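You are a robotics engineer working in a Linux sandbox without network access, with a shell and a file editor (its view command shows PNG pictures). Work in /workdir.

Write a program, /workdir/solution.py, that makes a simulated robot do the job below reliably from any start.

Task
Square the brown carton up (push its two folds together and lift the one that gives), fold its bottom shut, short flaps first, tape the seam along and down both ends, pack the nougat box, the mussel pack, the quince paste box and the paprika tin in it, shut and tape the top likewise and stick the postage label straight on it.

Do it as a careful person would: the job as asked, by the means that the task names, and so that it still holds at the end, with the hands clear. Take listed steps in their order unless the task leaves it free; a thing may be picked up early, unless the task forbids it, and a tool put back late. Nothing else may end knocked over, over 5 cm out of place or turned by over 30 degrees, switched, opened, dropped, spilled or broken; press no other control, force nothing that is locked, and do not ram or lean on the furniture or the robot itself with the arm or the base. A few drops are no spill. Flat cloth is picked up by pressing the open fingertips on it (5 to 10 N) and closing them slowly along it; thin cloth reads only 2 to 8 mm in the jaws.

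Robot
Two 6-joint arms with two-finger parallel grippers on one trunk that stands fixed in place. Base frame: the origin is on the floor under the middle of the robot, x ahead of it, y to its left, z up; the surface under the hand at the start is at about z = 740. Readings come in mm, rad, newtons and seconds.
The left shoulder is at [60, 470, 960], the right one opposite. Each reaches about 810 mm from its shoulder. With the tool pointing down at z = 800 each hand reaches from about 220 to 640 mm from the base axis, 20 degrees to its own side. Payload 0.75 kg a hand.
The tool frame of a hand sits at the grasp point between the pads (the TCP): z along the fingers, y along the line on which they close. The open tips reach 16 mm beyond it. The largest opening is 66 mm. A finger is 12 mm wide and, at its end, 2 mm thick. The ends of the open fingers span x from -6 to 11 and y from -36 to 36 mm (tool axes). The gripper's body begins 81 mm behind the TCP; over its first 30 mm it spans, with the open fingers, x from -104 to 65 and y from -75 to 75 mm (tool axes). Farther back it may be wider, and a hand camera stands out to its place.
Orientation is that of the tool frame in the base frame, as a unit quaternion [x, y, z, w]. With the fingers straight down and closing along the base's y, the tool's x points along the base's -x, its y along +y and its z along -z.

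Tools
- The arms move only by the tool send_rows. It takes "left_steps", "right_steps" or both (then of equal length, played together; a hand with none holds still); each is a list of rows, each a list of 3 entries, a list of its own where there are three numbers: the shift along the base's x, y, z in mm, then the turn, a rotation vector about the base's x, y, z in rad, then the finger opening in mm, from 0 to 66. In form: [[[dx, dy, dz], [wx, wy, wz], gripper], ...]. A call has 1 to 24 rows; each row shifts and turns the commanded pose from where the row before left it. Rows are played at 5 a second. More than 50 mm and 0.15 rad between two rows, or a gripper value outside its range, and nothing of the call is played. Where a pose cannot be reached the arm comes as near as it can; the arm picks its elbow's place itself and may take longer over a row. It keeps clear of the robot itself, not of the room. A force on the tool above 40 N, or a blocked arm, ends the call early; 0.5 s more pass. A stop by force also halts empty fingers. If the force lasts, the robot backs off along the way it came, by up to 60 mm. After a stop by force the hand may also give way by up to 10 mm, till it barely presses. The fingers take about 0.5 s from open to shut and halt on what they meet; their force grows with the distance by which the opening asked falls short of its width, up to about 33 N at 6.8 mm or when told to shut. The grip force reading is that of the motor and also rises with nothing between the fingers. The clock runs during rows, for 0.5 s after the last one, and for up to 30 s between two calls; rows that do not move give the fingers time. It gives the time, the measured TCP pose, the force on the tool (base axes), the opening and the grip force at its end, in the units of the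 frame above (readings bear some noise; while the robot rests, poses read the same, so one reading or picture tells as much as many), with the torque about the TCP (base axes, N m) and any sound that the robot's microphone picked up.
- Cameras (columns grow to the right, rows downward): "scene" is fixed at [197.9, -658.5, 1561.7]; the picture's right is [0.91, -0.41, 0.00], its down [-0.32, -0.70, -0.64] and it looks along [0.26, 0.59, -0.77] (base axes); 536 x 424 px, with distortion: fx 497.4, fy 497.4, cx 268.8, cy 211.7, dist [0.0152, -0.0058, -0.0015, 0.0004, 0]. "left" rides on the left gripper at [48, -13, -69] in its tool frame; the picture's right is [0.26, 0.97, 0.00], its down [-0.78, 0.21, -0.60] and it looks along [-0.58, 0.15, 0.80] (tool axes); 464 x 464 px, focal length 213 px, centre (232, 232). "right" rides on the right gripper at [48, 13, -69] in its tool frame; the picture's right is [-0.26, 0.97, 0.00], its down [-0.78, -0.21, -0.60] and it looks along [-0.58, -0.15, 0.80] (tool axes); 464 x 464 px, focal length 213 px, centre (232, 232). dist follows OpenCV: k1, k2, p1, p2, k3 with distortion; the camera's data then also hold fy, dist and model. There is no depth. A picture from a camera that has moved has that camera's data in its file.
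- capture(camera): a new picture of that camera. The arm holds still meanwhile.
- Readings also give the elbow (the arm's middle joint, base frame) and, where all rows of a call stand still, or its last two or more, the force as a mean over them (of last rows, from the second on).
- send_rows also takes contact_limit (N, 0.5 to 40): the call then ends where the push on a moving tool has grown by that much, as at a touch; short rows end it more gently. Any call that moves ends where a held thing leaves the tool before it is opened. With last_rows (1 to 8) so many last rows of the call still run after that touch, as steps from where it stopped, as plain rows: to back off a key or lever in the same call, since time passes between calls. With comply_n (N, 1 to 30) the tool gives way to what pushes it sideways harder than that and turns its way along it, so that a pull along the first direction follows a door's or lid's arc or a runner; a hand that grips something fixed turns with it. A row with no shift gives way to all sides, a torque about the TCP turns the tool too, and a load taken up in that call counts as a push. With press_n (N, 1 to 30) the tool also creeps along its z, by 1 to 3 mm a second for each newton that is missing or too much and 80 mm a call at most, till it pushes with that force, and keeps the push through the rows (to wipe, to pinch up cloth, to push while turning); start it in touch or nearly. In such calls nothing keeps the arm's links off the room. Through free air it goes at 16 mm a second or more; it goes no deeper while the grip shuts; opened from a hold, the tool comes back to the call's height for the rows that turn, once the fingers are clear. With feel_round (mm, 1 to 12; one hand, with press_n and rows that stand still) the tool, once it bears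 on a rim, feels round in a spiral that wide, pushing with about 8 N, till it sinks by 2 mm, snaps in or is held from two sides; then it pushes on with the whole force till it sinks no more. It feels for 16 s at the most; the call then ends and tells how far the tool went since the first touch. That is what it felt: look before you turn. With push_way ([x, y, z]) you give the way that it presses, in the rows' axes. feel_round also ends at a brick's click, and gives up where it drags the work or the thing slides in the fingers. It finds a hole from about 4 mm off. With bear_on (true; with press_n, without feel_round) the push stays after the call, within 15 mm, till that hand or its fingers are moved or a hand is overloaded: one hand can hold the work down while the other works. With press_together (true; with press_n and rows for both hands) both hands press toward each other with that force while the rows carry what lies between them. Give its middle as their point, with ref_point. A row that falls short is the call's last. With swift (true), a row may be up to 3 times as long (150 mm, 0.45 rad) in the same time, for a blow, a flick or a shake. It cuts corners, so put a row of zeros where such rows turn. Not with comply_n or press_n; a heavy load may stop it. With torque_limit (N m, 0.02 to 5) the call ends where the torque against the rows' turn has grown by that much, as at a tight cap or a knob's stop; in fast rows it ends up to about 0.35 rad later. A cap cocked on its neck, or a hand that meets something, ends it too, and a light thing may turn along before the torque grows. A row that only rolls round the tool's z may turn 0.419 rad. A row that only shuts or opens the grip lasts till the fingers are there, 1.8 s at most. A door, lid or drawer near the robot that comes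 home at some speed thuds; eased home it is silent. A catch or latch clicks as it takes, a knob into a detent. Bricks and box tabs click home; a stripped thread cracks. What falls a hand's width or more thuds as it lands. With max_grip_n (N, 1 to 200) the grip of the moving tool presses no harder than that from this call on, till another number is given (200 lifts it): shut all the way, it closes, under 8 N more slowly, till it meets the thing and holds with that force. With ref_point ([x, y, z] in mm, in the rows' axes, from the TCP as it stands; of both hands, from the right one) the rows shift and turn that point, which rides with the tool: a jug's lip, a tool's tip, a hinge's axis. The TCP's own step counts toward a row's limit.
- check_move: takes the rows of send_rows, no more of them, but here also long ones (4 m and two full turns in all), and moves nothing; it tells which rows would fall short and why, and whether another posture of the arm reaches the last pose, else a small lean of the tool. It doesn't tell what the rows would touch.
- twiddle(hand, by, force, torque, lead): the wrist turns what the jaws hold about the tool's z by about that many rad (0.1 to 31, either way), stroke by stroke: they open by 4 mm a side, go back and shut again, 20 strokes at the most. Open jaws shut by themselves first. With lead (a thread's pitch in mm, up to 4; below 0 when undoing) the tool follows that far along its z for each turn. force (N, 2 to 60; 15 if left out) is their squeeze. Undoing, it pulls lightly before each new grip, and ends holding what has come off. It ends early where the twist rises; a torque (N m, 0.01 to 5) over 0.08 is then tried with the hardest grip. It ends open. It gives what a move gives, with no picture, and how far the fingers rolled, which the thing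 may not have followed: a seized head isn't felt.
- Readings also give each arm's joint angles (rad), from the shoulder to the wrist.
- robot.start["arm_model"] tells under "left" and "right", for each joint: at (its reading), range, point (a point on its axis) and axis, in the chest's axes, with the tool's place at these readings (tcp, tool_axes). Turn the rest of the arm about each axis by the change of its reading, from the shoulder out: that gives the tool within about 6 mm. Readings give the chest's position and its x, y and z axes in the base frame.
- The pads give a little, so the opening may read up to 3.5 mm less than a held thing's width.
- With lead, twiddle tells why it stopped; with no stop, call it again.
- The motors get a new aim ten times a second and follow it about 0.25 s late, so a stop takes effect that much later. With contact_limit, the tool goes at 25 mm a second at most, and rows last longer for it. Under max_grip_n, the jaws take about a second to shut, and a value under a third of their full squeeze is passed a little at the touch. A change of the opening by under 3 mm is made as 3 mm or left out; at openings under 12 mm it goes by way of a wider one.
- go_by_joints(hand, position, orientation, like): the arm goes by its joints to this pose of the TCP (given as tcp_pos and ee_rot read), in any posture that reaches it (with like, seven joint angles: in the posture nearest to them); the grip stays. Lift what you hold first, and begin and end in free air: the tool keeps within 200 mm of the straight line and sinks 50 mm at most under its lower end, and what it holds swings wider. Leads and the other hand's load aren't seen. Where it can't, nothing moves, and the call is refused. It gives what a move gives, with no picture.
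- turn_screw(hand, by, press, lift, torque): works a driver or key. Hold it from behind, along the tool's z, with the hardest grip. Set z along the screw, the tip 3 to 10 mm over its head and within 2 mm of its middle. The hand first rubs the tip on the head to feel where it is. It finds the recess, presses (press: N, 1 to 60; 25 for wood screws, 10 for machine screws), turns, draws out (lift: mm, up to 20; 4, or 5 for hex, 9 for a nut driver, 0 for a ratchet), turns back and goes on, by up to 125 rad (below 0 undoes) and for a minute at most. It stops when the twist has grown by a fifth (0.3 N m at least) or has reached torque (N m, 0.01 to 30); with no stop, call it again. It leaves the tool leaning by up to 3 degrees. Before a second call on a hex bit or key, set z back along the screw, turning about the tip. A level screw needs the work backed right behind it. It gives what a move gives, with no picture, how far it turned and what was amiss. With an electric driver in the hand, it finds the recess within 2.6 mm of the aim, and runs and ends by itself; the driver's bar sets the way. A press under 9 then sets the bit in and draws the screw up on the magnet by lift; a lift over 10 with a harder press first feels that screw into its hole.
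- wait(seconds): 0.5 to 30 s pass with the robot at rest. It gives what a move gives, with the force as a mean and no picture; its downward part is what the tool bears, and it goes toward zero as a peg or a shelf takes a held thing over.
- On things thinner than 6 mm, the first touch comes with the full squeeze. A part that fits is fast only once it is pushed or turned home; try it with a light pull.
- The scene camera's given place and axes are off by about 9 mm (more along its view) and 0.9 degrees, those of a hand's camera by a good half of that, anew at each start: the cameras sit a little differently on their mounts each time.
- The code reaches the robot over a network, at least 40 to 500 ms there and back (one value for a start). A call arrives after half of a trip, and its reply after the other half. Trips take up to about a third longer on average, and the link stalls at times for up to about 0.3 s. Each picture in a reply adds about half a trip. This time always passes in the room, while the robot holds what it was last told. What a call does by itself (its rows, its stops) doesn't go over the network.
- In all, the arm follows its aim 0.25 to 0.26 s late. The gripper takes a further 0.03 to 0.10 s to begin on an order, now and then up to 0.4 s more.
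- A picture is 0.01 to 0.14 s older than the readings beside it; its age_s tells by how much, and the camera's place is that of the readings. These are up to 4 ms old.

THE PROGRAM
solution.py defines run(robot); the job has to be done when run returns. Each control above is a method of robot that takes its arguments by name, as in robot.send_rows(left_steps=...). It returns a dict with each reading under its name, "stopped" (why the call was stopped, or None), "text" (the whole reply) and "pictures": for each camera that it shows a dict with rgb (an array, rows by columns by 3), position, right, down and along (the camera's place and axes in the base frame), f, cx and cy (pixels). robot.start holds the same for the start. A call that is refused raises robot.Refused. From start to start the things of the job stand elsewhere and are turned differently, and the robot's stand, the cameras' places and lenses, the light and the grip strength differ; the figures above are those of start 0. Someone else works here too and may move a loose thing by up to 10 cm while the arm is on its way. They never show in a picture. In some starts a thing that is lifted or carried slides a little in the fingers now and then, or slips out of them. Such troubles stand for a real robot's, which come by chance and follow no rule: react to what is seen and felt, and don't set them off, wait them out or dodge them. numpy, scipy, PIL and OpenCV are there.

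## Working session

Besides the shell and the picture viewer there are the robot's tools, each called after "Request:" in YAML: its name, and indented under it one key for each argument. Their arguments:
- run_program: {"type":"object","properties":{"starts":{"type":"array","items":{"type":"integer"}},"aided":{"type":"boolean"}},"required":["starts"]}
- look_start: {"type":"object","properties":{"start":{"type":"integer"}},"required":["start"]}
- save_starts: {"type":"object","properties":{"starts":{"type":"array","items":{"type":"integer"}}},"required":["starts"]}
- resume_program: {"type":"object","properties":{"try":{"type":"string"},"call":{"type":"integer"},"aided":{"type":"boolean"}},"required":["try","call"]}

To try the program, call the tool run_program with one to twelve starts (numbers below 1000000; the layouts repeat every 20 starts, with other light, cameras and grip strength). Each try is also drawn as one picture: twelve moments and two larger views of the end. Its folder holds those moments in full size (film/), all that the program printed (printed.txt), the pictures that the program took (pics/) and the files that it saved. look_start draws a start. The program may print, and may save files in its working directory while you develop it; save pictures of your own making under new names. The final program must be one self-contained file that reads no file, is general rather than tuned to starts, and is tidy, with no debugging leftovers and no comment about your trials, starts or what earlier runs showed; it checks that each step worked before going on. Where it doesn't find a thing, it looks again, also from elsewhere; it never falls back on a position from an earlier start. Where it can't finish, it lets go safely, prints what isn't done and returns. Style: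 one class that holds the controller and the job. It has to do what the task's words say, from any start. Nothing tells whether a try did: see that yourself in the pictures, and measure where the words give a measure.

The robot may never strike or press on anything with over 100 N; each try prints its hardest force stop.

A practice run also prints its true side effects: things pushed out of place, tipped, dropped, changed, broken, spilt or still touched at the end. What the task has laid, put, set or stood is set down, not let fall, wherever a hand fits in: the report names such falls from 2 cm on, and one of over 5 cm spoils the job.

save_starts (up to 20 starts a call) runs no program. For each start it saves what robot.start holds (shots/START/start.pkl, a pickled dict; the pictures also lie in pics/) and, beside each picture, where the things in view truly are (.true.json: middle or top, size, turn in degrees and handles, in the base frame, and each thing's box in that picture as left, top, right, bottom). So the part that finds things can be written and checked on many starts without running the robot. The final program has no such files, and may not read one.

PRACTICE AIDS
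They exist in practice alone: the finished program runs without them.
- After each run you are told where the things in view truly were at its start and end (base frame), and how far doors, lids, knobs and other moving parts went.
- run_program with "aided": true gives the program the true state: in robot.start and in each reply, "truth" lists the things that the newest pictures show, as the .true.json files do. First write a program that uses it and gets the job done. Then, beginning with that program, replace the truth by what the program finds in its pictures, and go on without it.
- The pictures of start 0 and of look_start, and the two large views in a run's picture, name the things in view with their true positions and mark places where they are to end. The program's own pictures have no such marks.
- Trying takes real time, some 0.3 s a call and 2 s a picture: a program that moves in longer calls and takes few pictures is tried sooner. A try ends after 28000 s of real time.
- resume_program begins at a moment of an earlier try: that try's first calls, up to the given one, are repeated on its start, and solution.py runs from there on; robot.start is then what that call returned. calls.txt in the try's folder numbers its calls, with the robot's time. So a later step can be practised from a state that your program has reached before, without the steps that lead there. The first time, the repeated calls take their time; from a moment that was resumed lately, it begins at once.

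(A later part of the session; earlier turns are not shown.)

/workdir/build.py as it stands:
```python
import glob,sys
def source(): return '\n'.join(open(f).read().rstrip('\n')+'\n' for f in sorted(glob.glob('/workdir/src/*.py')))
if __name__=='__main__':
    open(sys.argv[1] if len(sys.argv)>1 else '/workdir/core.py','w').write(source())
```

```bash
cd /workdir; cat src/35_handling.py src/40_places.py src/90_job.py
```

```text
    # ------------------------------------------------------------------ taking things and letting go
    # A stroke that takes a thing begins: over it, close to it, at it, lifted a little, lifted clear.

    def approach(self, name, plan):
        """Brings a hand close to a thing, with a last look on the way; gives the stroke that plan made for it."""
        for _ in range(4):
            stroke = plan()
            self.begin(stroke, busy=self.pushing())
            moved = self.spot(name, [self.snapshot(stroke.hand)])
            if moved is None:
                self.find_again(name)
            elif moved < 15:
                stroke, before = plan(), stroke
                if stroke.hand == before.hand and np.abs(stroke.q[0] - before.q[0]).max() < 0.6:
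                    self.trace([stroke], [1])
                    self.settle(stroke.hand, tolerance=1.5)
                    return stroke
        raise RuntimeError(f"the {name} cannot be got at")

    def set_about(self, *strokes):
        """Takes hands to the starts of strokes at the carton, and makes sure that it has stayed where it was."""
        self.begin(*strokes)
        self.settle(*(stroke.hand for stroke in strokes))
        self.check_carton([self.snapshot(camera) for camera in CAMERAS])

    def pinch_flap(self):
        self.set_grip("right", 0, max_grip_n=200)
        if not 0.8 < self.gap("right") < 8:
            self.set_grip("right", 36)
            raise RuntimeError("the flap was missed")

    def grasp(self, name, stroke, width, force, balls):
        """Goes on to a thing, grips it and lifts it."""
        hand = stroke.hand
        self.trace([stroke], [2], 10)
        if norm(self.pose(hand)[0] - stroke.pos[2]) > 9:
            raise RuntimeError(f"the fingers did not get round the {name}")
        self.settle(hand)
        self.set_grip(hand, 0, 5, max_grip_n=force)
        if abs(self.gap(hand) - width) > 4.5:
            self.set_grip(hand, stroke.opening)
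            raise RuntimeError(f"the {name} was missed")
        self.held[hand], self.load[hand] = name, balls
        self.homes.setdefault(name, (stroke, self.things[name]))
        self.world = {key: b for key, b in self.world.items() if not key.startswith(name)}
        self.trace([stroke], [3], 6)
        self.trace([stroke], [4], 15)

    def let_go(self, hand, opening):
        self.homes.pop(self.held[hand])
        self.set_grip(hand, opening, 4)
        self.unload(hand)

    def unload(self, hand):
        self.load[hand], self.point[hand] = np.zeros((0, 4)), TIP
        return self.held.pop(hand)

    def put_back(self, hand):
        """Sets what a hand holds down where it was taken from."""
        name = self.held[hand]
        stroke, thing = self.homes[name]
        self.travel(hand, stroke.q[4], pace=0.7)
        self.trace([stroke], [3])
        self.settle(hand)
        self.glide({hand: [(stroke.pos[2] - 3 * Z, stroke.rot[2])]}, 6)
        self.let_go(hand, stroke.opening)
        self.note(name, thing.shape, thing.place)
        self.trace([stroke], [1, 0])

    def withdraw(self, hand):
        """Stops a hand pushing or pinching, and backs it off by the freest way."""
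        if self.push[hand].any():
            self.press({hand: np.zeros(3)}, 2)
        if hand not in self.held:
            self.point[hand] = TIP
        if hand not in self.held and self.gap(hand) > 1.5 and self.grip[hand] < OPEN:
            self.set_grip(hand, min(self.gap(hand) + 25, OPEN))
        pos, rot = self.goal(hand)
        if self.clearance(hand, self.joints(hand)) > 30:
            return
        back = -rot[:, 2]
        ways = unit(np.array([Z, back, Z + back, Z + 2 * back * [1, 1, 0], 3 * Z + back]))
        q = inverse(hand, pos + ways[:, None] * np.linspace(5, 70, 14)[:, None], np.broadcast_to(rot, (5, 14, 3, 3)),
                    self.aim[hand][4] + self.offset[hand][4] < 0)
        room = self.clearance(hand, np.nan_to_num(q))
        merit = np.where(np.isnan(q).any((1, 2)), -np.inf, (room + 4 * np.minimum(room, 0)).mean(-1) + 6 * ways[:, 2])
        self.shift(hand, 70 * ways[np.argmax(merit)], step=15)

    def free_hands(self):
        """Gets both hands clear and empty; gives the things that have slipped from them, and where."""
        lost = [(self.tip(hand), self.unload(hand)) for hand in list(self.held)
                if self.held[hand] != "label" and self.gap(hand) < 10]
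        for step in (self.withdraw, self.withdraw, self.put_back):
            for hand in ("right", "left"):
                if step == self.withdraw or hand in self.held:
                    with suppress(*self.troubles):
                        step(hand)
        return lost

    def attempt(self, step, *arguments):
        """Tries a step; where it fails, frees the hands and looks how things stand."""
        before, readings = self.carton, self.now
        try:
            step(*arguments)
        except self.troubles as trouble:
            print(f"{step.__name__}: {trouble}")
            if self.now is readings:
                return
            for point, name in self.free_hands():
                self.find_again(name, point)
            self.see_anyhow(before)
    # ------------------------------------------------------------------ finding room for the carton

    def room_for(self, points):
        """How far sets of points stay from the other things, and from hanging too far over the table's edge."""
        room = np.where(points[..., 2] < self.table + 15, points[..., 0] - self.table_edge + 40, 100)
        for name, b in self.world.items():
            if not name.startswith(("carton", "table")):
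                room = np.minimum(room, box_distance(b, points))
        return room.min(-1)

    def strain(self, plan, carton):
        """How hard it would be to carry out a plan with the carton there."""
        room = self.room_for(carton_points(carton))
        self.imagine(carton)
        try:
            return sum(stroke.strain for stroke in plan(carton)) + 0.2 * max(25 - room, 0) if room > -3 else np.inf
        except RuntimeError:
            return np.inf
        finally:
            self.imagine(self.carton)

    def best_place(self, plan, usual, spread):
        """The carton at the place (x, y, yaw) that suits a plan best, here or about the usual one, and the strain there."""
        points = carton_points(put_at(self.carton, 0, 0, 0))
        here = vec(*self.carton.pos[:2], usual[2] + wrap(heading(self.carton.rot[:, 0]) - usual[2], 180))
        best, least, spread = here, self.strain(plan, self.carton), vec(*spread)
        for turn_of_search in range(12):
            wide = np.isinf(least) or not turn_of_search
            places = self.rng.normal(size=(900, 3)) * spread * np.linspace(0, 1, 900)[:, None] ** 0.25
            places += np.array([usual, usual, here] * 300) if wide else best
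            room = self.room_for(placed(points, np.insert(places, 2, 0, axis=1)))
            for place in places[room > 3][:40 if wide else 16]:
                strain = self.strain(plan, put_at(self.carton, *place))
                if strain < least:
                    best, least = place, strain
            spread = spread * (1 if np.isinf(least) else 0.6)
            if spread[1] < 8:
                break
        if np.isinf(least):
            raise RuntimeError("there is no room to work on the carton")
        return best, least

    def bring(self, plan, move, usual, spread=(35, 60, 10), slack=2.5):
        """Moves the carton until it stands well for a plan."""
        place, least = self.best_place(plan, usual, spread)
        for attempt in range(7):
            if self.strain(plan, self.carton) < least + slack + attempt:
                return
            self.attempt(move, put_at(self.carton, *place))

    def reach_toward(self, plan, target):
        """Plans to move the carton to a target, or else as near as it can go; gives where to, and the strokes."""
        def to_go(carton):
            return norm(carton.pos - target.pos) + 150 * norm(rotvec(carton.rot @ target.rot.T))

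        def room(carton):
            return min(self.room_for(carton_points(on_the_way(self.carton, carton, part))) for part in (0.25, 0.5, 0.75, 1))

        stops = [on_the_way(self.carton, target, part) for part in (1, 0.75, 0.5, 0.3)]
        stops += [put_at(stop, *vec(*stop.pos[:2], heading(stop.rot[:, 0])) + self.rng.normal(size=3) * (25, 25, 5))
                  for stop in stops * 12]
        least = min(room(self.carton), 2) - 2
        for there in sorted(stops, key=to_go):
            if to_go(there) < 0.85 * to_go(self.carton) and room(there) > least:
                with suppress(RuntimeError):
                    return there, plan(self.carton, there)
        raise RuntimeError("the carton cannot be moved there")

    def plan_drag(self, carton, target, hands=SIDE):
        """A fingertip of each hand presses on top of the carton; the right one alone can shift it, but not turn it."""
        strokes, tops = [], [top_spots(on_the_way(carton, target, part)) for part in (0, 0, 0, 0.5, 1, 1)]
        off = tops[0] - tops[0].mean(0)
        cost = (norm(off).max() - norm(off)) / 60 if len(hands) > 1 else norm(off)
        for hand in hands:
            rot, tilt, _, _ = tool_options([5, 18, 28, 37, 46], heading(carton.pos - shoulder(hand)) + np.arange(-80, 81, 20))
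            i, k = grid(np.arange(len(rot)), np.arange(len(off)))
            pos = np.stack([touching(top[k] + z * Z, Z, rot[i]) for top, z in zip(tops, (50, 8, 0, 0, 0, 60))], 1)
            strokes.append(self.choose(hand, pos, rot[i, None], tilt[i] / 15 + cost[k], 15, opening=0,
                                       touch=("table", "carton", "board"), beside=strokes and strokes[0]))
            taken = off[k[strokes[-1].index]]
            cost = np.where(norm(off - taken) > 100, norm(off + taken) / 50, np.inf)
        return strokes

    def drag(self, target):
        """Slides the flat or the shut carton over the table under the fingertips."""
        try:
            there, strokes = self.reach_toward(self.plan_drag, target)
        except RuntimeError:
            there, strokes = self.reach_toward(lambda *ends: self.plan_drag(*ends, ["right"]),
                                               changed(target, rot=self.carton.rot))
        hands = [stroke.hand for stroke in strokes]
        self.set_about(*strokes)
        self.trace(strokes, [1])
        self.settle(*hands)
        self.trace(strokes, [2], 3, pushes=dict.fromkeys(hands, -(11 if self.inside else 5) * Z))
        self.trace(strokes, [3, 4], 8)
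        self.believe(there)
        self.press(dict.fromkeys(hands, np.zeros(3)), 2)
        self.trace(strokes, [5])
        if there.angle < 20:
            self.see_anyhow(there)
        else:
            self.see_carton()

    def plan_carry(self, carton, target):
        end, poses, costs = upper_end(carton), [], []
        side, skew, roll = grid([-40, -20, 0, 20, 40], [-45, -30, -15, 0, 15, 30, 45], [0, 180])
        for index in (FRONT, BACK):
            path = []
            for part, lift, back in ((0, 0, 40), (0, 0, 0), (0, 6, 0), (0.33, 6, 0), (0.67, 6, 0), (1, 6, 0), (1, 0, 0),
                                     (1, 0, 45)):
                f = flap(on_the_way(carton, target, part), end, index)
                rot = astride(f, skew, roll)
                pos = f.hinge + f.way * (FLAP - 12) + f.out * BOARD / 2 + np.outer(side, f.along)
                path.append((pos + lift * Z - back * rot[..., 2], rot))
            poses.append(stacked(path))
            costs.append(crowding("right", *path[1], carton) + np.abs(skew) / 30 + np.abs(side) / 30)
        pos, rot = map(np.concatenate, zip(*poses))
        return self.choose("right", pos, rot, np.concatenate(costs), opening=36, ignore=("carton",))

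    def carry(self, target):
        """Moves the open carton by one of its long flaps."""
        there, stroke = self.reach_toward(self.plan_carry, target)
        self.set_about(stroke)
        self.trace([stroke], [1], 15)
        self.pinch_flap()
        self.trace([stroke], range(2, 7), 15)
        self.believe(there)
        self.set_grip("right", 36)
        self.trace([stroke], [7])
        self.see_carton(loose=[upper_end(there)], shear=10 * (there.flaps[BOTTOM].max() < 60))
    # ------------------------------------------------------------------ the job

    def steps(self):
        return {"looking over the table": self.survey,
                "squaring the carton up": self.square_up,
                "shutting and taping its bottom": lambda: self.shut(BOTTOM),
                "turning it over": self.turn_over,
                "packing it": self.pack,
                "shutting and taping its top": lambda: self.shut(TOP),
                "sticking the label on": self.stick_label}

    def work(self):
        steps = self.steps()
        try:
            for name in list(steps):
                steps[name]()
                del steps[name]
        except self.troubles as trouble:
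            print(f"Stopped, as {trouble}. Not done: {', '.join(steps)}.")
        self.free_hands()
        for hand in SIDE:
            with suppress(*self.troubles):
                self.rest(hand)


def run(robot):
    Packer(robot).work()
```

```bash
cd /workdir; cat src/50_square.py src/70_pack.py src/80_label.py
```

```text
    # ------------------------------------------------------------------ squaring the carton up

    def plan_open(self, flat):
        """The left tips stop one fold and later its wall; a tip of the right hand pushes the other fold and lifts it."""
        along, across, _ = flat.rot.T
        fold = flat.pos * [1, 1, 0] + self.table * Z - ((LENGTH + WIDTH) / 2 + 10) * along
        tilt, aside, side, roll = grid([22, 24, 27], np.arange(-40, 41, 10), [-36, -18, 0, 18, 36], [0, 180])
        rot, raised = (frame(np.outer(np.tan(np.radians(lean)), along) + np.outer(np.tan(np.radians(aside)), across) - Z,
                             x=along) @ spin(Z, roll) for lean in (tilt, tilt * 0 + 33))
        left_side = np.outer(side, across)
        low = touching(fold + left_side, -along, rot) + touching(np.zeros(3), Z, rot) + rot @ TIP
        early, late, right_side, roll = grid([12, 18, 24], [25, 35, 45], [-36, 0, 36], [0, 180])
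        left, right, cost = [], [], 0.0

        def pad(ahead, height, part):
            tool = frame(tilted(early + part * (late - early), heading(-along)), y=along)
            point = fold + ahead * along + np.outer(right_side, across) + height * Z
            right.append((point - tool @ (TIP + OPEN / 2 * Y), tool @ spin(Z, roll)))

        for ahead, height in ((377, 45), (377, 0), (352, 0)):
            left.append((low + height * Z, rot))
            pad(ahead, height, 0)
        for angle, push, climb in ((13, 3, 0), (35, 3, 0), (55, 6, 0), (70, 6, 22), (85, 6, 42), (100, 6, 58), (85, 3, 58),
                                   (70, 0, 58), (52, -4, 58)):
            carton = self.opened(flat, angle)
            w = wall(carton, LEFT)
            point = w.middle + left_side + BOARD * w.out + (WIDTH / 2 - climb) * w.along
            left.append((touching(point, w.out, raised), raised) if climb else (low, rot))
            cost = np.maximum(cost, crowding("left", *left[-1], carton))
            way = vec(LENGTH + WIDTH * np.cos(np.radians(angle)), WIDTH * np.sin(np.radians(angle)))
            pad(*(way - push * unit(way) - (0, 5)), np.clip((angle - 14) / 50, 0, 1))
        left.append((left[-1][0] + 70 * Z - 30 * along, raised))
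        pad(LENGTH + 135, 185, 1)
        cost = cost + np.abs(tilt - 24) / 3 + np.abs(aside) / 15 + np.abs(side) / 30
        limits = dict(want=12, least=0, touch=("table", "board"), ignore=("carton",))
        return [self.choose("left", *stacked(left), cost, opening=0, **limits),
                self.choose("right", *stacked(right), np.abs(early - 18) / 6 + np.abs(late - 35) / 15 + np.abs(right_side) / 30,
                            **limits)]

    def opened(self, flat, angle=48.0):
        """The carton as it should lie once it is opened."""
        back = 10 + WIDTH / 2 * (1 - np.cos(np.radians(angle)))
        return set_on(changed(flat, pos=flat.pos - back * flat.rot[:, 0], angle=angle), self.table)

    def buckle(self, strokes, along, height):
        """Squeezes the folds together, the right hand at a height, and lifts one; tells whether the carton gave."""
        def squeeze(force):
            return {"left": force * along - 8 * Z, "right": -force * along}

        def span():
            return norm(self.tip("left") - self.tip("right"))

        right = strokes[1]
        right.pos[:, 2] += height - right.pos[2, 2]
        self.trace(strokes, [1], pushes=squeeze(0))
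        self.trace(strokes, [2], 4)
        for _ in range(3):
            short = height - self.pose("right")[0][2]
            if abs(short) > 0.8:
                right.pos[:, 2] += short * (1 if short > 0 else 0.5)
                self.trace(strokes, [2, 2])
        self.press(squeeze(6))
        flat = span()
        for marks, force in (([3], 12), ([3] * 6, 22), ([4], 5)):
            self.trace(strokes, marks, 6.5, pushes=squeeze(force))
            if self.pose("left")[0][2] > strokes[0].pos[2, 2] + 4.5:
                raise RuntimeError("the left tips went over the fold")
        if span() < flat - 8:
            return True
        self.trace(strokes, [2], 10, pushes=squeeze(0))
        return False

    def open_up(self):
        flat, strokes = self.carton, self.plan_open(self.carton)
        right, along = strokes[1], flat.rot[:, 0]
        self.set_about(*strokes)
        self.point["right"] = TIP + OPEN / 2 * Y * np.sign(along @ right.rot[1] @ Y)
        self.glide({s.hand: [(s.pos[1] + 8 * Z, s.rot[1])] for s in strokes}, 7)
        self.touch_down()
        for stroke in strokes:
            stroke.pos[:, 2] += self.pose(stroke.hand)[0][2] - stroke.pos[1, 2]
        ground = right.pos[1, 2]
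        if not any(self.buckle(strokes, along, ground + higher) for higher in (8.5, 7, 10, 5.5)):
            raise RuntimeError("the carton did not open")
        self.trace(strokes, [5], 7, pushes={"left": -8 * Z, "right": np.zeros(3)})
        if norm(self.pose("right")[0] - right.pos[5]) > 16:
            raise RuntimeError("the carton did not open far")
        self.trace(strokes, [6], 7, pushes={"left": np.zeros(3)})
        self.trace(strokes, [7, 8], 7)
        self.call("wait", seconds=3)
        self.trace(strokes, range(9, 12), 7)
        self.believe(self.opened(flat))
        self.trace(strokes, [12])
        self.point["right"] = TIP
        self.see_carton(shear=30)

    def plan_stand(self, lying, target):
        """The right hand lifts the upper flap of the near end until the carton stands on its far end."""
        along = lying.rot[:, 0]
        far = flap(target, TOP, FRONT)
        pivot = far.hinge + FLAP * far.way
        side, skew, bend, roll = grid([-60, -30, 0, 30], np.arange(-75, 76, 15), np.arange(0, 51, 10), [0, 180])
        start = turned(target, spin(along, 90), pivot)

        def pinch(carton, bend):
            f = flap(carton, BOTTOM, BACK, 0)
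            rot = spin(f.along, bend)
            return (f.hinge + rot @ (f.way * (FLAP - 10) + f.out * BOARD / 2) + np.outer(side, f.along),
                    rot @ astride(f, skew, roll))

        pos, rot = pinch(lying, 0 * bend)[0], pinch(lying, bend)[1]
        path = [(pos - 45 * rot[..., 2], rot), (pos, rot), pinch(lying, bend)]
        for angle in (15, 30, 45, 60, 75, 90):
            carton = turned(target, spin(along, 90 - angle), pivot)
            carton.pos = carton.pos + (lying.pos - start.pos) * max(1 - angle / 60, 0) + 10 * Z * (angle < 60)
            path.append(pinch(carton, bend * max(1 - angle / 45, 0)))
        path.append((path[-1][0] - 45 * path[-1][1][..., 2], path[-1][1]))
        cost = crowding("right", *path[1], lying) + crowding("right", *path[-2], target)
        cost += bend / 12 + 3 * (bend > 30) + np.abs(skew) / 50 + np.abs(side + 15) / 50
        return [self.choose("right", *stacked(path), cost, opening=44, ignore=("carton",))]

    def stood(self, lying):
        carton = set_on(turned(lying, spin(lying.rot[:, 0], -90)), self.table)
        return changed(carton, pos=carton.pos + X * (np.clip(carton.pos[0], self.table_edge + 120, 420) - carton.pos[0]))

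    def stand_up(self):
        target = self.stood(self.carton)
        stroke, = self.plan_stand(self.carton, target)
        self.set_about(stroke)
        self.trace([stroke], [1], 15)
        self.trace([stroke], [2], 5, grips={"right": 14})
        self.pinch_flap()
        self.trace([stroke], range(3, 9), 15)
        self.believe(target)
        self.set_grip("right", 36)
        self.trace([stroke], [9])
        self.see_carton(shear=30)

    def plan_bend(self, carton):
        """The right hand holds the back wall by its flap while the left one pushes the folds well past square."""
        angles = [carton.angle] * 2 + list(np.linspace(carton.angle, 150, 7)[1:]) + [115, 90, 72, 72]
        side, skew, roll = grid([-40, -20, 0, 20], [-30, -15, 0, 15, 30, 45], [0, 180])
        tilt, aside, left_roll = grid([40, 50, 60], [-30, -15, 0, 15, 30], [0, 180])
        right, left, right_cost, left_cost = [], [], 0.0, 0.0
        for j, angle in enumerate(angles):
            there, off = changed(carton, angle=angle), 45 * (j in (0, len(angles) - 1))
            f = flap(there, BOTTOM, BACK, 0)
            rot = astride(f, skew, roll)
            right.append((f.hinge + f.way * (FLAP - 16) + f.out * BOARD / 2 + np.outer(side, f.along)
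                          - off * rot[..., 2], rot))
            f = flap(there, BOTTOM, LEFT, 0)
            rot = frame(tilted(tilt, heading(carton.rot[:, 0] - f.out) + aside), x=-Z) @ spin(Z, left_roll)
            point = f.hinge + 35 * f.way + 36 * f.along + f.out * (BOARD + 10 * (j < 2 or j > 9)) + off * (Z + 0.4 * f.out)
            left.append((touching(point, f.out, rot), rot))
            if j in (1, 4, 7):
                right_cost = np.maximum(right_cost, crowding("right", *right[-1], there))
                left_cost = np.maximum(left_cost, crowding("left", *left[-1], there))
        right = self.choose("right", *stacked(right), right_cost + np.abs(skew - 10) / 30 + np.abs(side + 20) / 40,
                            opening=36, ignore=("carton",))
        left = self.choose("left", *stacked(left), left_cost + np.abs(tilt - 50) / 15 + np.abs(aside) / 30,
                           opening=0, ignore=("carton",), beside=right)
        return [right, left]

    def bend_square(self):
        strokes = self.plan_bend(self.carton)
        self.set_about(*strokes)
        self.trace(strokes, [1], 15)
        self.pinch_flap()
        self.trace(strokes, range(2, 8), 8)
        self.call("wait", seconds=5)
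        self.trace(strokes, range(8, 11), 10)
        self.believe(changed(self.carton, angle=76.0))
        self.set_grip("right", 36)
        self.trace(strokes, [11])
        self.see_carton(shear=20, loose=[BOTTOM])

    def square_up(self):
        def whole_plan(flat):
            lying = self.opened(flat, 42.0)
            return self.plan_open(flat) + self.plan_stand(lying, self.stood(lying))

        for _ in range(12):
            if self.carton.angle < 20 and self.carton.rot[2, 2] > 0.9:
                self.bring(whole_plan, self.drag, (420, -230, -75), (45, 70, 20))
                self.attempt(self.open_up)
            elif self.carton.rot[2, 1] > -0.9:
                self.attempt(self.stand_up)
            elif self.carton.angle < 68:
                self.bring(self.plan_bend, self.carry, (*self.carton.pos[:2], heading(self.carton.rot[:, 0])))
                self.attempt(self.bend_square)
            else:
                return
        raise RuntimeError("the carton does not stand square")
    # ------------------------------------------------------------------ packing

    def plan_spread(self, carton):
        """Each hand bends a long flap outward, so that a hand fits in."""
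        strokes = []
        for hand, index in long_sides(carton).items():
            inward, start = SIDE[hand] * lid(carton)[2], np.clip(carton.flaps[TOP, index], -30, 25)
            rot, tilt, _, roll = tool_options([15, 22, 30, 38, 46], heading(inward) + np.arange(-75, 76, 15))
            across = np.degrees(np.arctan2(rot[..., 2] @ inward, -rot[:, 2, 2]))
            pos = [on_flap(flap(carton, TOP, index, angle), -1, rot)
                   for angle in np.r_[start + 15, start + 15, np.linspace(start, -95, 7)]]
            pos = [pos[0] + 50 * Z, *pos[1:], pos[-1] + 60 * Z - 15 * inward, pos[-1] + 110 * Z]
            cost = np.where(across < 39, (tilt + across) / 20 + 2 * (roll == 0), np.inf)
            strokes.append(self.choose(hand, np.stack(pos, 1), rot[:, None], cost, 12, 0, opening=0,
                                       ignore=(f"carton flap {TOP}{index}",), beside=strokes and strokes[0]))
        return strokes

    def spread(self):
        strokes = self.plan_spread(self.carton)
        self.set_about(*strokes)
        self.trace(strokes, [1], 20)
        self.trace(strokes, range(2, 9), 10)
        self.call("wait", seconds=3)
        self.believe(folded(self.carton, TOP, {FRONT: -52, BACK: -52}))
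        self.trace(strokes, [9, 10], 15)
        self.see_carton(loose=[TOP])

    def size_of(self, name):
        return 2 * self.things[name].shape.boxes[0].half

    def plan_move(self, hand, name, place, grips, there=None, turning=None, heights=()):
        """Takes a thing at its place by one of some grips, and sets it down there, turned so, from some heights."""
        path = [(there + (turning @ grips.held_pos[..., None])[..., 0] + height, turning @ grips.held_rot) for height in heights]
        if place is not None:
            path = [(placed(grips.pos, place) + z * Z, spin(Z, place[3]) @ grips.rot) for z in (85, 25, 0, 15, 70)] + path
        width = self.size_of(name)[1]
        stroke = self.choose(hand, *stacked(path), grips.cost, 12, -4, leap=[4] * (len(path) > 5),
                             opening=min(width + 10, OPEN), touch=(name, "table", "board", f"carton flap {BOTTOM}"))
        return changed(stroke, grip=picked(grips, stroke.index), opening=min(width + 22, OPEN))

    def plan_pack(self, carton, name, hand, place=None):
        """Things at the ends go in leaning about their inner lower edge, to keep the hand off the short flaps."""
        (_, ahead, left), size, way = lid(carton), self.size_of(name), np.sign(SLOTS[name][0])
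        grips = box_grips(size, [-16, -8, 0, 8, 16], [-16, -8, 0, 8, 16])
        i, lean, yaw = grid(np.arange(len(grips.pos)), [12, 16, 20, 24] if way else [0], [0, 180])
        leaning, half = spin(left, -way * lean), way * size[1] / 2 * ahead
        return self.plan_move(hand, name, place, changed(picked(grips, i), cost=grips.cost[i] + lean / 8),
                              self.slot(carton, name)[:3] - half + leaning @ half,
                              leaning @ spin(Z, heading(left) + yaw),
                              [z * Z - way * inward * ahead for z, inward in ((195, 8), (110, 8), (30, 4), (0, 0))])

    def plan_relay(self, hand, name, spot=None):
        """Takes a thing however it can be reached, to set it down at a spot."""
        size, place = self.size_of(name), self.things[name].place
        grips = box_grips(size, np.arange(-48, 49, 12), vec(-0.2, 0, 0.2) * size[0], np.arange(-20, 21, 10), [-16, 0, 16])
        if spot is None:
            return self.plan_move(hand, name, place, grips)
        i, yaw = grid(np.arange(len(grips.pos)), [0, 180])
        return self.plan_move(hand, name, place, picked(grips, i), spot[:3], spin(Z, spot[3] + yaw), np.outer([70, 35, 12, -3], Z))

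    def slot(self, carton, name):
        """The place for a thing in the carton: its own, or where that is too small for it, on top of what is there."""
        (_, ahead, left), size = lid(carton), self.size_of(name)
        along, aside = SLOTS[name]
        aside = np.sign(aside) * min(abs(aside), (WIDTH - size[0]) / 2 - 4)
        place = vec(*(carton.pos + along * ahead + aside * left)[:2], self.table + 2 * BOARD, heading(left))
        footprint = placed(plane(*np.outer(size[:2], np.linspace(-0.46, 0.46, 7)), 10).reshape(-1, 3), place)
        for b in self.inside.values():
            if box_distance(b, (footprint - carton.pos) @ carton.rot).min() < 0 and not along:
                return vec(*(carton.pos + np.clip(carton.rot @ b.centre @ left, -30, 30) * left)[:2],
                           place[2] + 2 * b.half[2], place[3])
        return place

    def meeting_spots(self):
        """Spots of the table where the left hand could leave a thing for the right one, and how bad each is."""
        points = plane(np.arange(max(self.table_edge + 45, 240), 560, 15), np.arange(-260, 260, 15), self.table).reshape(-1, 3)
        bad = sum(np.maximum(norm((points - shoulder(hand))[:, :2]) - reach, 0) / 15
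                  for hand, reach in (("left", 610), ("right", 560)))
        for height, wanted in ((20, 80), (70, 80), (110, 110), (150, 110)):
            room = [box_distance(b, points + height * Z) for name, b in self.world.items()
                    if not name.startswith(("table", "board"))]
            bad = bad + np.maximum(wanted - np.min(room, 0), 0) / 15
        rim = np.abs(self.on_board(points))
        return points, bad + np.maximum(35 - rim, 0) / 3

    def on_board(self, points):
        """How far points lie within the rim of the goods' board, seen from above."""
        board = self.world["board of goods"]
        return -box_distance(changed(board, half=board.half + 1000 * Z), points)

    def best_spot(self, name, points, bad, strain):
        """The place of least strain where a thing lies flat and free at one of the less bad points, or None."""
        edges = self.things[name].shape.edges[:, :3]
        i, yaw = grid(np.argsort(bad)[:200], np.arange(0, 180, 15))
        places = np.column_stack([points[i], yaw])
        within = self.on_board(placed(edges, places))
        places[:, 2] += TRAY * (within.min(-1) > 0)
        good = ((within.min(-1) > 0) | (within.max(-1) < -8)) & (self.room_for(placed(edges, places) + 20 * Z) > 17)
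        found = []
        for count, place in enumerate(places[good][np.argsort((bad[i] + 2 * self.rng.random(len(i)))[good])][:200]):
            if count > 25 and found:
                break
            with suppress(RuntimeError):
                found.append((strain(place), count, place))
        return min(found)[2] if found else None

    def meeting_spot(self, hand, name):
        """The place where a hand best leaves a thing for the right one to pack, or None."""
        return self.best_spot(name, *self.meeting_spots(), lambda place: (
            self.plan_pack(self.carton, name, "right", place).strain + self.plan_relay(hand, name, place).strain))

    def parking_spot(self, hand, name, due):
        """A place on the board where a thing is well away from the one that is due, or None."""
        points = self.meeting_spots()[0]
        points = points[self.on_board(points) > 20]
        return self.best_spot(name, points, -norm(points - self.things[due].place[:3]) / 20,
                              lambda place: self.plan_relay(hand, name, place).strain)

    def move_good(self, name, plan, place):
        stroke, size = self.approach(name, plan), self.size_of(name)
        hand, grip = stroke.hand, stroke.grip
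        self.grasp(name, stroke, size[1], 15, fill(box((size[2] / 2 * Z - grip.held_pos) @ grip.held_rot, size, grip.held_rot.T), 12))
        self.travel(hand, stroke.q[5], pace=0.8)
        for j, step in ((6, 20), (7, 12)):
            self.trace([stroke], [j], step)
            self.settle(hand)
        self.trace([stroke], [8], 6)
        self.let_go(hand, min(size[1] + 10, OPEN))
        self.note(name, self.things[name].shape, place)
        self.trace([stroke], [7, 6, 5], 15)
        if self.spot(name, [self.snapshot(hand)]) is None:
            self.find_again(name)

    def easiest(self, plan):
        """The stroke of the hand that can best carry out a plan, or None."""
        strokes = []
        for hand in SIDE:
            with suppress(RuntimeError):
                strokes.append(plan(hand))
        return min(strokes, key=lambda stroke: stroke.strain, default=None)

    def relay(self, name, find_spot):
        """Moves a thing to a spot outside the carton; tells whether there was a way to."""
        taking = self.easiest(lambda hand: self.plan_relay(hand, name))
        spot = find_spot(taking.hand, name) if taking else None
        if spot is not None:
            self.move_good(name, lambda: self.plan_relay(taking.hand, name, spot), spot)
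        return spot is not None

    def pack_next(self):
        """Takes a thing to the carton, or to where the hand that reaches into the carton can take it.

        The things for the carton's ends go in first; one that is not yet due is moved only to make way.
        """
        waiting = [name for name in GOODS if name not in self.inside]
        due = [name for name in waiting if SLOTS[name][0]] or waiting[:1]
        for name in due:
            def plan(hand):
                return self.plan_pack(self.carton, name, hand, self.things[name].place)

            packing = self.easiest(plan)
            if (not packing or (packing.strain > 12 and name not in self.passed)) and self.relay(name, self.meeting_spot):
                self.passed.add(name)
                return
            if packing:
                self.move_good(name, lambda: plan(packing.hand), self.slot(self.carton, name))
                self.see_carton(loose=[TOP], hands=[packing.hand])
                return
        others = set(waiting) - self.parked - {due[0]}
        for name in sorted(others, key=lambda other: norm(self.things[other].place[:2] - self.things[due[0]].place[:2])):
            if self.relay(name, lambda hand, name: self.parking_spot(hand, name, due[0])):
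                self.parked.add(name)
                return
        raise RuntimeError(f"no hand can take the {due[0]}")

    def pack(self):
        def whole_plan(carton):
            strokes = [self.plan_pack(carton, name, "right") for name in list(GOODS)[:2]]
            return strokes + [Record(strain=2 * self.meeting_spots()[1].min())]

        for _ in range(3):
            if self.carton.flaps[TOP, [FRONT, BACK]].max() > -30:
                self.bring(self.plan_spread, self.carry, (380, -150, -20))
                self.attempt(self.spread)
        if not self.inside:
            self.bring(whole_plan, self.carry, (380, -280, -10), (35, 70, 15))
        for _ in range(24):
            self.attempt(self.pack_next)
            for name in GOODS:
                if name not in self.inside and self.within(self.things[name].place):
                    b, carton = self.world.pop(name), self.carton
                    self.inside[name] = box((b.centre - carton.pos) @ carton.rot, 2 * b.half, carton.rot.T @ b.rot)
            self.imagine(self.carton)
            if len(self.inside) == len(GOODS):
                return
        raise RuntimeError("not all things are in the carton")
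    # ------------------------------------------------------------------ labelling

    def plan_label(self, carton):
        """Pinches a corner of the label's free end and lays it lengthwise on a long flap, hanging end first."""
        (top, ahead, left), place = lid(carton), self.things["label"].place
        azimuth, roll, yaw, along, steeper = grid([-75, -65, -55, -45, 45, 55, 65, 75], [0, 180], [0, 180],
                                                  [-32, -16, 0, 16, 32], [0, 7, 14])
        taking, laying = (frame(tilted(65 - part * steeper, azimuth), y=Z) @ spin(Z, roll) for part in (0, 1))
        side, back = np.outer(-np.sign(azimuth), Y), -unit(taking[..., 2] * [1, 1, 0])
        corner = (13 - LABEL[0] / 2) * X + (LABEL[1] / 2 - 15) * side
        path = [(placed(corner - taking @ TIP + off, place), spin(Z, place[3]) @ taking) for off in
                (60 * back + 35 * Z, 32 * back, 0, 10 * Z - 15 * X, 130 * Z - 30 * X)]
        turning = spin(Z, heading(ahead) + yaw)
        middle = top + (turning @ (31 * side + np.outer(along, X))[..., None])[..., 0]
        offs = [z * Z - inward * unit(corner) for z, inward in ((120, 16), (85, 16), (65, 16), (45, 10), (25, 4), (10, 1), (0, 0))]
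        path += [(middle + 3 * Z + (turning @ (corner - laying @ TIP + off)[..., None])[..., 0], turning @ laying)
                 for off in offs + [35 * back + 2 * Z, 65 * back + 60 * Z]]
        cost = (75 - np.abs(azimuth)) / 10 + np.abs(along) / 12 + steeper / 4
        stroke = self.easiest(lambda hand: self.choose(hand, *stacked(path), cost, 8, -5, leap=[4], opening=20,
                                                       ignore=("label",), touch=("carton",)))
        if not stroke:
            raise RuntimeError("no hand can take the label to the carton")
        return changed(stroke, opening=26, place=vec(*middle[stroke.index], heading(ahead) + yaw[stroke.index]))

    def lay_label(self):
        stroke = self.approach("label", lambda: self.plan_label(self.carton))
        hand, (place, rot) = stroke.hand, (self.things["label"].place, stroke.rot[2])
        hanging = box((place[:3] - 35 * Z - stroke.pos[2]) @ rot, (90, LABEL[1], 70), rot.T @ spin(Z, place[3]))
        self.grasp("label", stroke, 0, 200, fill(hanging, 20))
        self.travel(hand, stroke.q[5], pace=0.4)
        self.settle(hand)
        self.trace([stroke], range(6, 12), 6)
        self.let_go(hand, 12)
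        self.trace([stroke], [12], 5)
        self.trace([stroke], [13])
        self.things["label"] = Record(shape=label_shape("card"), place=stroke.place)
        self.see_carton()
        self.find_again("label")

    def plan_dab(self):
        """A fingertip presses the label down spot by spot, from its middle outward."""
        place = self.things["label"].place
        marks = [(x, y, z) for x in (0, 24, 48, -24, -48) for y in (0, -28, 28) for z in (12, 0)]
        points = placed(np.array([(0, 0, 70)] + marks + [(0, 0, 70)], float), place)
        rot, tilt, _, _ = tool_options([10, 25, 40], place[3] + vec(-90, 90))
        pos = np.stack([touching(point, Z, rot) for point in points], 1)
        return self.choose("right", pos, rot[:, None], tilt / 20, opening=0, touch=("carton", "label"))

    def dab(self):
        stroke = self.plan_dab()
        self.begin(stroke)
        for j in range(1, len(stroke.pos) - 1, 2):
            self.trace([stroke], [j])
            self.trace([stroke], [j + 1], 6, pushes={"right": -4 * Z})
            self.trace([stroke], [j], pushes={"right": np.zeros(3)})
        self.trace([stroke], [-1])
        self.see_carton()
        self.find_again("label")

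    def labelled(self):
        off = np.abs((self.things["label"].place[:3] - self.carton.pos) @ self.carton.rot[:, ::2])
        return (off < (HALF_LONG, HALF_WIDE)).all()

    def stick_label(self):
        for _ in range(4):
            if not self.labelled():
                self.bring(lambda carton: [self.plan_label(carton)], self.drag, (370, -130, -10), (35, 60, 15), 5)
                self.attempt(self.lay_label)
        if not self.labelled():
            raise RuntimeError("the label is not on the carton")
        self.attempt(self.dab)
        if abs(wrap(self.things["label"].place[3] - heading(lid(self.carton)[1]), 180)) > 8:
            raise RuntimeError("the label sits askew")
```

```bash
cd /workdir; cat dev.py stub_dev.py ckl.py lg.sh; cat x_roll.py; ls runs 2>/dev/null | tail -20; ls
```

```text
import sys, glob, pickle, time, traceback, os, copy
sys.path.insert(0,'/workdir')
import build
_src=build.source(); _core='/workdir/v/core_%x.py'%(__import__('zlib').crc32(_src.encode()))
if not os.path.exists(_core): open(_core,'w').write(_src)
exec(compile(_src,_core,'exec'))
np.set_printoptions(suppress=True,precision=2,linewidth=200)
_log=None
def say(*a):
    global _log
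    if _log is None: _log=open('log.txt','w')
    print(*a,file=_log,flush=True)
I=lambda v:' '.join('%.0f'%x for x in np.ravel(v))
def carton_truth(truth,old=None):
    T={t['name'].replace('brown carton ',''):t for t in truth}
    ths=[T[n]['now'] if n[0] in 'lr' else 180-T[n]['now'] for n in T if n.endswith(' wall')]
    if not ths and old is None: return None
    th=ths[0] if ths else old.angle; e=vec(np.cos(np.radians(th)),0,np.sin(np.radians(th))); m=vec(e[2],0,-e[0])
    C={'front':-72.5*e-1.85*Z,'back':72.5*e+1.85*Z,'left':-105*X-1.85*m,'right':105*X+1.85*m}
    P,Q=[],[]
    for n,t in T.items():
        w=n.split()
        if n=='brown carton': P.append(C['front']);Q.append(t['centre'])
        elif n.endswith(' wall'): P.append(C[w[0]]);Q.append(t['centre'])
        elif n.endswith(' flap'): P.append(C[w[0]]+Y*(48.5 if w[0] in('front','back') else 45)*(1 if w[1]=='top' else -1));Q.append(t['pivot'])
    P,Q=np.array(P),np.array(Q,float)
    if len(P)<3: return None
    R=Rotation.align_vectors(Q-Q.mean(0),P-P.mean(0))[0].as_matrix(); c=Q.mean(0)-R@P.mean(0)
    F=np.zeros((2,4)) if old is None else old.flaps.copy(); seen=np.zeros((2,4),bool)
    for n,t in T.items():
        if n.endswith(' flap'): ij=int(n.split()[1]=='top'),'frbl'.index(n[0]); F[ij]=t['now']; seen[ij]=True
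    return Record(pos=c,rot=R,angle=th,flaps=F,seen=seen,res=np.abs(P@R.T+c-Q).max())
TN={'label':'postage label','gun':'red tape gun'}
def kstr(k): return 'c %s yaw %.1f up %s th %.0f fl %s | %s'%(I(k.pos),heading(k.rot[:,0]),I(k.rot[2]*100),k.angle,I(k.flaps[0]),I(k.flaps[1]))
def slim(v): return changed(v,tone=None,edges=None,clear=np.packbits(v.clear>0.5))
def fat(v,white):
    v=changed(v,clear=np.unpackbits(v.clear)[:v.rgb.shape[0]*v.rgb.shape[1]].reshape(v.rgb.shape[:2]).astype('f')); v.tone=(tones(v.rgb)-white[v.camera][0])*white[v.camera][1]; v.edges=edge_fields(v); return v
class Dev(Packer):
    verbose=False; depth=0
    def __init__(s,robot):
        s.n=0; s.truth={}; s.fresh=[]; s.T=np.eye(3),np.zeros(3); s.done=[]; s.k=None; s.npic=0
        Packer.__init__(s,robot); st=robot.start
        if st['t']>0:
            for f in sorted(glob.glob('/workdir/runs/*/ck_%.2f.pkl'%st['t']))[::-1]:
                d=pickle.load(open(f,'rb'))
                if all(np.allclose(d['now'][h+'_tcp_pos'],st[h+'_tcp_pos'],atol=.5) for h in SIDE):
                    d.pop('now'); s.__dict__.update(d); s.sealed=set(s.sealed); s.taped|=s.sealed; s.fix(); say('loaded',f); break
            else: print('NO CHECKPOINT'); raise SystemExit
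    def fix(s):
        s.passed=set(s.passed)
        if isinstance(s.inside,list):
            k=s.carton; s.inside={n:box((s.world['carton with '+n].centre-k.pos)@k.rot,2*s.world['carton with '+n].half,k.rot.T@s.world['carton with '+n].rot) for n in s.inside}
    def ck(s,name=''):
        s.call('wait',seconds=.5)
        d={k:v for k,v in s.__dict__.items() if k not in('robot','troubles','verbose','depth','until')}
        pickle.dump(d,open('ck_%.2f.pkl'%s.now['t'],'wb')); say('CK',name,'call',s.n,'t %.0f'%s.now['t'])
    def call(s,name,**kw):
        try: r=Packer.call(s,name,**kw)
        except s.robot.Refused as e: say('  REFUSED',name,e); raise
        s.n+=1
        if name=='capture':
            s.fresh=[t for t in s.fresh if t['t']>s.now['t']-25]+[dict(t,t=s.now['t']) for t in r.get('truth',[])]
            for t in r.get('truth',[]): s.truth[t['name']]=t
        if r.get('stopped'): say('  [%d] STOPPED'%s.n,r['stopped'][:140])
        for k in r:
            if 'out of reach' in k or ('heard' in k and str(r[k]).replace('rip','').strip(', ')): say('  [%d] !'%s.n,k[:30],r[k])
        return r
    def rep(s,*hs,tag=''):
        out=[]
        for h in hs:
            p,R=s.pose(h); pc,Rc=s.goal(h)
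            out.append(f"{h[0]} {I(p)} e {I(p-pc)} F {I(s.now[h+'_force'])}"+(f" gap {s.gap(h)}" if s.grip[h]<66 else ''))
        say(f"    [{s.n}]",tag,' | '.join(out),str(s.now.get('heard','')))
    def follow(s,paths,*a,**k):
        Packer.follow(s,paths,*a,**k)
        if s.verbose and sys._getframe(1).f_code.co_name not in('pass_through','settle'): s.rep(*paths,tag=where())
    def mine(s,p): return s.T[0]@vec(*p)+s.T[1]
    def true_carton(s):
        last=max([t['t'] for t in s.fresh]+[0]); k=carton_truth([t for t in s.fresh if t['t']>=last-12],s.k)
        if k is None: return None
        s.k=k; return changed(k,pos=s.mine(k.pos),rot=s.T[0]@k.rot)
    def state(s,tag=''):
        s.call('capture',camera='scene'); k=s.true_carton(); say('    ',tag,'true',k and kstr(k)); return k
    def centre(s,n):
        t=s.things[n]; return t.place[:3]+(t.shape.boxes[0].centre if n in GOODS else 0)
    def align(s):
        ns=[n for n in s.things if TN.get(n,n) in s.truth]; k=carton_truth(list(s.truth.values()))
        if not ns: return
        P=np.array([s.truth[TN.get(n,n)]['centre'] for n in ns]+[k.pos]); Q=np.array([s.centre(n) for n in ns]+[s.carton.pos])
        R=Rotation.align_vectors((Q-Q.mean(0))*[1,1,0],(P-P.mean(0))*[1,1,0])[0].as_matrix(); t=Q.mean(0)-R@P.mean(0); t[2]=s.table-TABLE; s.T=R,t
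        say('frame: yaw %.1f shift at centre'%heading(R[:,0]),I(s.mine((400,-150,740))-(400,-150,740)),'res',[I(r) for r in P@R.T+t-Q],'edge %.0f'%s.table_edge,[n for n in('leaflet','basin') if n not in s.world])
    def map_table(s,views):
        Packer.map_table(s,views); s.align(); say('offsets',[np.degrees(s.offset[h]) for h in SIDE],kstr(s.carton))
    def match_carton(s,guesses,views,**f):
        t0=time.process_time(); k=Packer.match_carton(s,guesses,views,**f); t=s.true_carton()
        pickle.dump(dict(guesses=guesses,views=[slim(v) for v in views],f=f,white=s.white,true=t,fit=k,table=s.table,world=s.world),open('fit_%04d.pkl'%s.n,'wb'))
        say('   [%d] fit %.2f'%(s.n,k.score),kstr(k),'(%s, %.0f s)'%(''.join(v.camera[0] for v in views),time.process_time()-t0))
        if t: say('         true   ',kstr(t),' err',I(k.pos-t.pos),'%.1f'%wrap(heading(k.rot[:,0])-heading(t.rot[:,0]),360))
        return k
    def place_flat(s,fit):
        Packer.place_flat(s,fit); t=s.true_carton(); say('   flat e %.2f c %.2f'%(fit.edge,fit.colour),kstr(s.carton),'| true',t and kstr(t))
    def spot(s,n,views,*a):
        old=s.things[n]; r=Packer.spot(s,n,views,*a); t=s.truth.get(TN.get(n,n)); f=refine(s.things[n].shape,s.things[n].place,views,first=3)
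        pickle.dump(dict(name=n,thing=old,views=[slim(v) for v in views],white=s.white,true=t and dict(t,mine=s.mine(t['centre'])),table=s.table,world=s.world),open('spot_%04d.pkl'%s.n,'wb'))
        say('   [%d] spot'%s.n,n,'moved',r and '%.1f'%r,'e %.2f c %.2f'%(f.edge,f.colour),I(s.things[n].place),*(['err',I(s.centre(n)-s.mine(t['centre'])),'%.1f'%wrap(s.things[n].place[3]-t['yaw']-heading(s.T[0][:,0]),90),'tilt',t['tilt']] if t else [])); return r
    def move_good(s,n,plan,place): say('   move',n,I(s.things[n].place),'->',I(place)); return Packer.move_good(s,n,plan,place)
    def tape_cover(s):
        r=Packer.tape_cover(s); say('   tape cover',np.array(r)); return r
    def best_place(s,plan,usual,spread):
        t0=time.process_time(); pl,l=Packer.best_place(s,plan,usual,spread); k=put_at(s.carton,*pl)
        say('  place',I(k.pos[:2]),'%.0f'%wrap(heading(k.rot[:,0]),180),'strain %.1f'%l,'now',I(s.carton.pos[:2]),'%.0f'%wrap(heading(s.carton.rot[:,0]),180),'strain %.1f'%s.strain(plan,s.carton),'(%.0f s)'%(time.process_time()-t0)); return pl,l
    def attempt(s,step,*a):
        name=step.__name__+' '+' '.join(str(x) if not isinstance(x,Record) else I(x.pos[:2]) for x in a)
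        s.ck(name)
        if getattr(s,'until',None) and s.until(s,name): raise SystemExit
        def logged(*a):
            try: step(*a)
            except s.troubles as e: s.fails=getattr(s,'fails',0)+1; say('  FAILED',name,':',e,'@',' < '.join('%s:%d'%(f.name,f.lineno) for f in traceback.extract_tb(e.__traceback__)[::-1][:5] if 'core' in f.filename)); raise
        logged.__name__=step.__name__
        return Packer.attempt(s,logged,*a)
    def steps(s):
        def wrapped(n,f):
            def g():
                say('==',n,'t %.0f'%s.now['t'])
                try: f()
                except s.troubles as e: say('GAVE UP',e,'@',' < '.join('%s:%d'%(f.name,f.lineno) for f in traceback.extract_tb(e.__traceback__)[::-1][:6] if 'core' in f.filename)); raise
                s.done.append(n)
            return g
        return {n:wrapped(n,f) for n,f in Packer.steps(s).items() if n not in s.done}
def where():
    f=sys._getframe(1)
    while f and f.f_code.co_name in('follow','glide','trace','shift','press','set_grip','roll_to','where'): f=f.f_back
    return '%s:%d'%(f.f_code.co_name,f.f_lineno)
def why(d,h,q,opening=None,touch=(),ignore=()):
    c,r,soft=d.balls(h,q,opening); out=[]
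    for n,b in d.world.items():
        if n.startswith(tuple(ignore)): continue
        f=soft if n.startswith(tuple(touch)) else 0; D=box_distance(b,c[...,f:,:])-r[f:]; j,m=np.unravel_index(D.argmin(),D.shape)
        p,R=forward(h,q[j]); out.append((D.min(),n,j,I((c[j,m+f]-p)@R)))
    return '; '.join('%s %.0f @%d (%s)'%(n,x,j,l) for x,n,j,l in sorted(out)[:2])
def go(robot,until=None,verbose=True,**kw):
    d=Dev(robot); d.until=until; d.verbose=verbose; d.__dict__.update(kw)
    try: d.work()
    except SystemExit: pass
    except Exception: say(traceback.format_exc()); print(traceback.format_exc()[-300:])
    say('end t %.0f calls %d'%(d.now['t'],d.n)); return d
def choose_dev(s,hand,pos,rot,cost=0.0,want=20.0,least=3.0,leap=(),opening=OPEN,touch=(),ignore=(),beside=None):
    st=[];f=sys._getframe(1)
    while f and len(st)<8: st.append(f.f_code.co_name); f=f.f_back
    talk=getattr(s,'talk',True) and not set(st)&{'strain','reach_toward','best_spot','peek','easiest'} and st[3:4]!=['pack_good'] or getattr(s,'talk',0)==2
    try: b=Packer.choose(s,hand,pos,rot,cost,want,least,leap,opening,touch,ignore,beside)
    except RuntimeError:
        if talk:
            try: b=Packer.choose(s,hand,pos,rot,cost,want,-200,leap,opening,touch,ignore); say('   no option',hand,sys._getframe(1).f_code.co_name,why(s,hand,b.q,opening,touch,ignore))
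            except RuntimeError:
                P,R=np.broadcast_arrays(np.asarray(pos,float)[...,None],rot); q=np.concatenate([inverse(hand,P[...,0],R,f) for f in(0,1)]); r=q-s.offset[hand]
                say('   no option',hand,sys._getframe(1).f_code.co_name,'of',len(q),'reach',(q[...,2]>ELBOW_BEND+.43).sum(0),'limits',((np.minimum(r-LOW,HIGH-r).min(-1)>.05)&(np.abs(r[...,4])>.2)&(q[...,2]>ELBOW_BEND+.43)).sum(0))
        raise
    if talk and s.clearance(hand,b.q,opening,touch,ignore+('arm',)).min()<min(want,10)-5: say('   tight',hand,sys._getframe(1).f_code.co_name,why(s,hand,b.q,opening,touch,ignore))
    return b
Dev.choose=choose_dev
exec(open('/workdir/dev.py').read())
def run(robot): go(robot,until=lambda s,n:getattr(s,'fails',0)>=5 or s.now['t']>2400)
exec(open('/workdir/dev.py').read())
_log=sys.stdout
class Fake:
    class Refused(Exception): pass
    def __init__(s): s.start=pickle.load(open('/workdir/shots/0/start.pkl','rb'))
def ck(run,name,which=0):
    L=[l for l in open(glob.glob('/workdir/runs/%s*/log.txt'%run)[0]) if l.startswith('CK '+name)][which]; t=float(L.split()[-1])
    f=min(glob.glob('/workdir/runs/%s*/ck_*.pkl'%run),key=lambda f:abs(float(f.split('ck_')[1][:-4])-t))
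    d=Dev(Fake()); d.__dict__.update(pickle.load(open(f,'rb'))); return d
#!/bin/bash
# compact log: lg.sh RUN [v]  (v: with motion lines)
R=$(ls -d /workdir/runs/$1* | head -1)
if [ "$2" = v ]; then cat $R/log.txt; else grep -v '^    \[' $R/log.txt; fi | sed -e 's/up [-0-9]* [-0-9]* [-0-9]* //' -e 's/^ *true  *c [-0-9]* [-0-9]* [-0-9]* yaw [-0-9.]* /   T /' | awk '/^   T /{printf " ##%s\n",$0;p=0;next}{if(p)printf "\n";printf "%s",$0;p=1}END{print ""}' | cut -c1-${W:-230}
exec(open('/workdir/dev.py').read())
def probe(d,tag,start,strokes):
    r=d.call('capture',camera='scene'); k=carton_truth(r['truth'],d.k)
    out=tag
    if k:
        d.k=k; k=changed(k,pos=d.mine(k.pos),rot=d.T[0]@k.rot)
        across=start.rot[:,2]*np.sign(start.rot[1,2]); ahead=np.cross(across,Z); F=np.column_stack([ahead,across,Z])
        up=k.rot[:,1]@F; n=(k.rot[:,2]*np.sign(k.rot[:,2]@across))@F
        out+=' c %s roll %.0f axis %s'%(I((k.pos-start.pos)@F),np.degrees(np.arctan2(up[0],-up[2])),I(np.degrees(n[[0,2]])))
        p,R=d.pose('left'); out+=' | L %s'%I((p+R@TIP-k.pos)@k.rot)
        p,R=d.pose('right'); out+=' R %s ; %s'%tuple(I((p+R@(TIP+s*34*Y)-k.pos)@k.rot) for s in(1,-1))
    out+=' | e '+' / '.join(I(d.pose(h)[0]-d.goal(h)[0]) for h in SIDE)+' | dqL '+I(1000*(d.reading('left')-d.aim['left']))
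    say('  ',out)
def run(robot):
    d=Dev(robot); d.verbose=False; self=d
    try:
        start, strokes = self.carton, self.plan_turn(self.carton)
        say('qL',strokes[0].q[2],'fingers',strokes[0].rot[2][:,2],'x',strokes[0].rot[2][:,0],'axis',strokes[1].axis)
        for q,R in zip(strokes[1].q,strokes[1].rot): say('   qR',q,R[:,2])
        across, last = start.rot[:, 2] * np.sign(start.rot[1, 2]), len(strokes[0].pos) - 1
        self.set_about(*strokes)
        self.trace(strokes, [1]); self.settle(*SIDE); self.trace(strokes, [2], 5)
        self.press({hand: 18 * SIDE[hand] * across for hand in SIDE})
        for stroke in strokes:
            stroke.pos += across * ((self.pose(stroke.hand)[0] - self.goal(stroke.hand)[0]) @ across)
        probe(d,'0',start,strokes)
        for j in range(3, last - 2):
            self.trace(strokes, [j], 12); probe(d,'%d'%(15*(j-3)),start,strokes)
    except Exception: say(traceback.format_exc())
096_start109
097_start104
098_start100
099_start100
100_start102
100_start103
100_start105
100_start107
100_start109
100_start111
101_start111
101_start122
101_start123
101_start125
101_start126
101_start127
101_start129
101_start130
102_start125
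103_start111
__pycache__
build.py
ck1.py
ck2.py
ckl.py
core.py
crop.py
dev.py
dry.py
dryall.sh
e1.py
ed.py
fl.py
fl2.py
fl3.py
ft.py
fv.py
last.sh
lg.sh
mem.py
mkmap.py
mont.py
old
pics
q.py
runs
shots
solution.py
src
start0
stub_dev.py
sv.py
t10.py
t11.py
t11b.py
t12.py
t13.py
t5.py
t6.py
t7.py
t8.py
t9.py
topview.py
tv.py
v
vt.py
x_roll.py
x_tape.py
x_var.py
```

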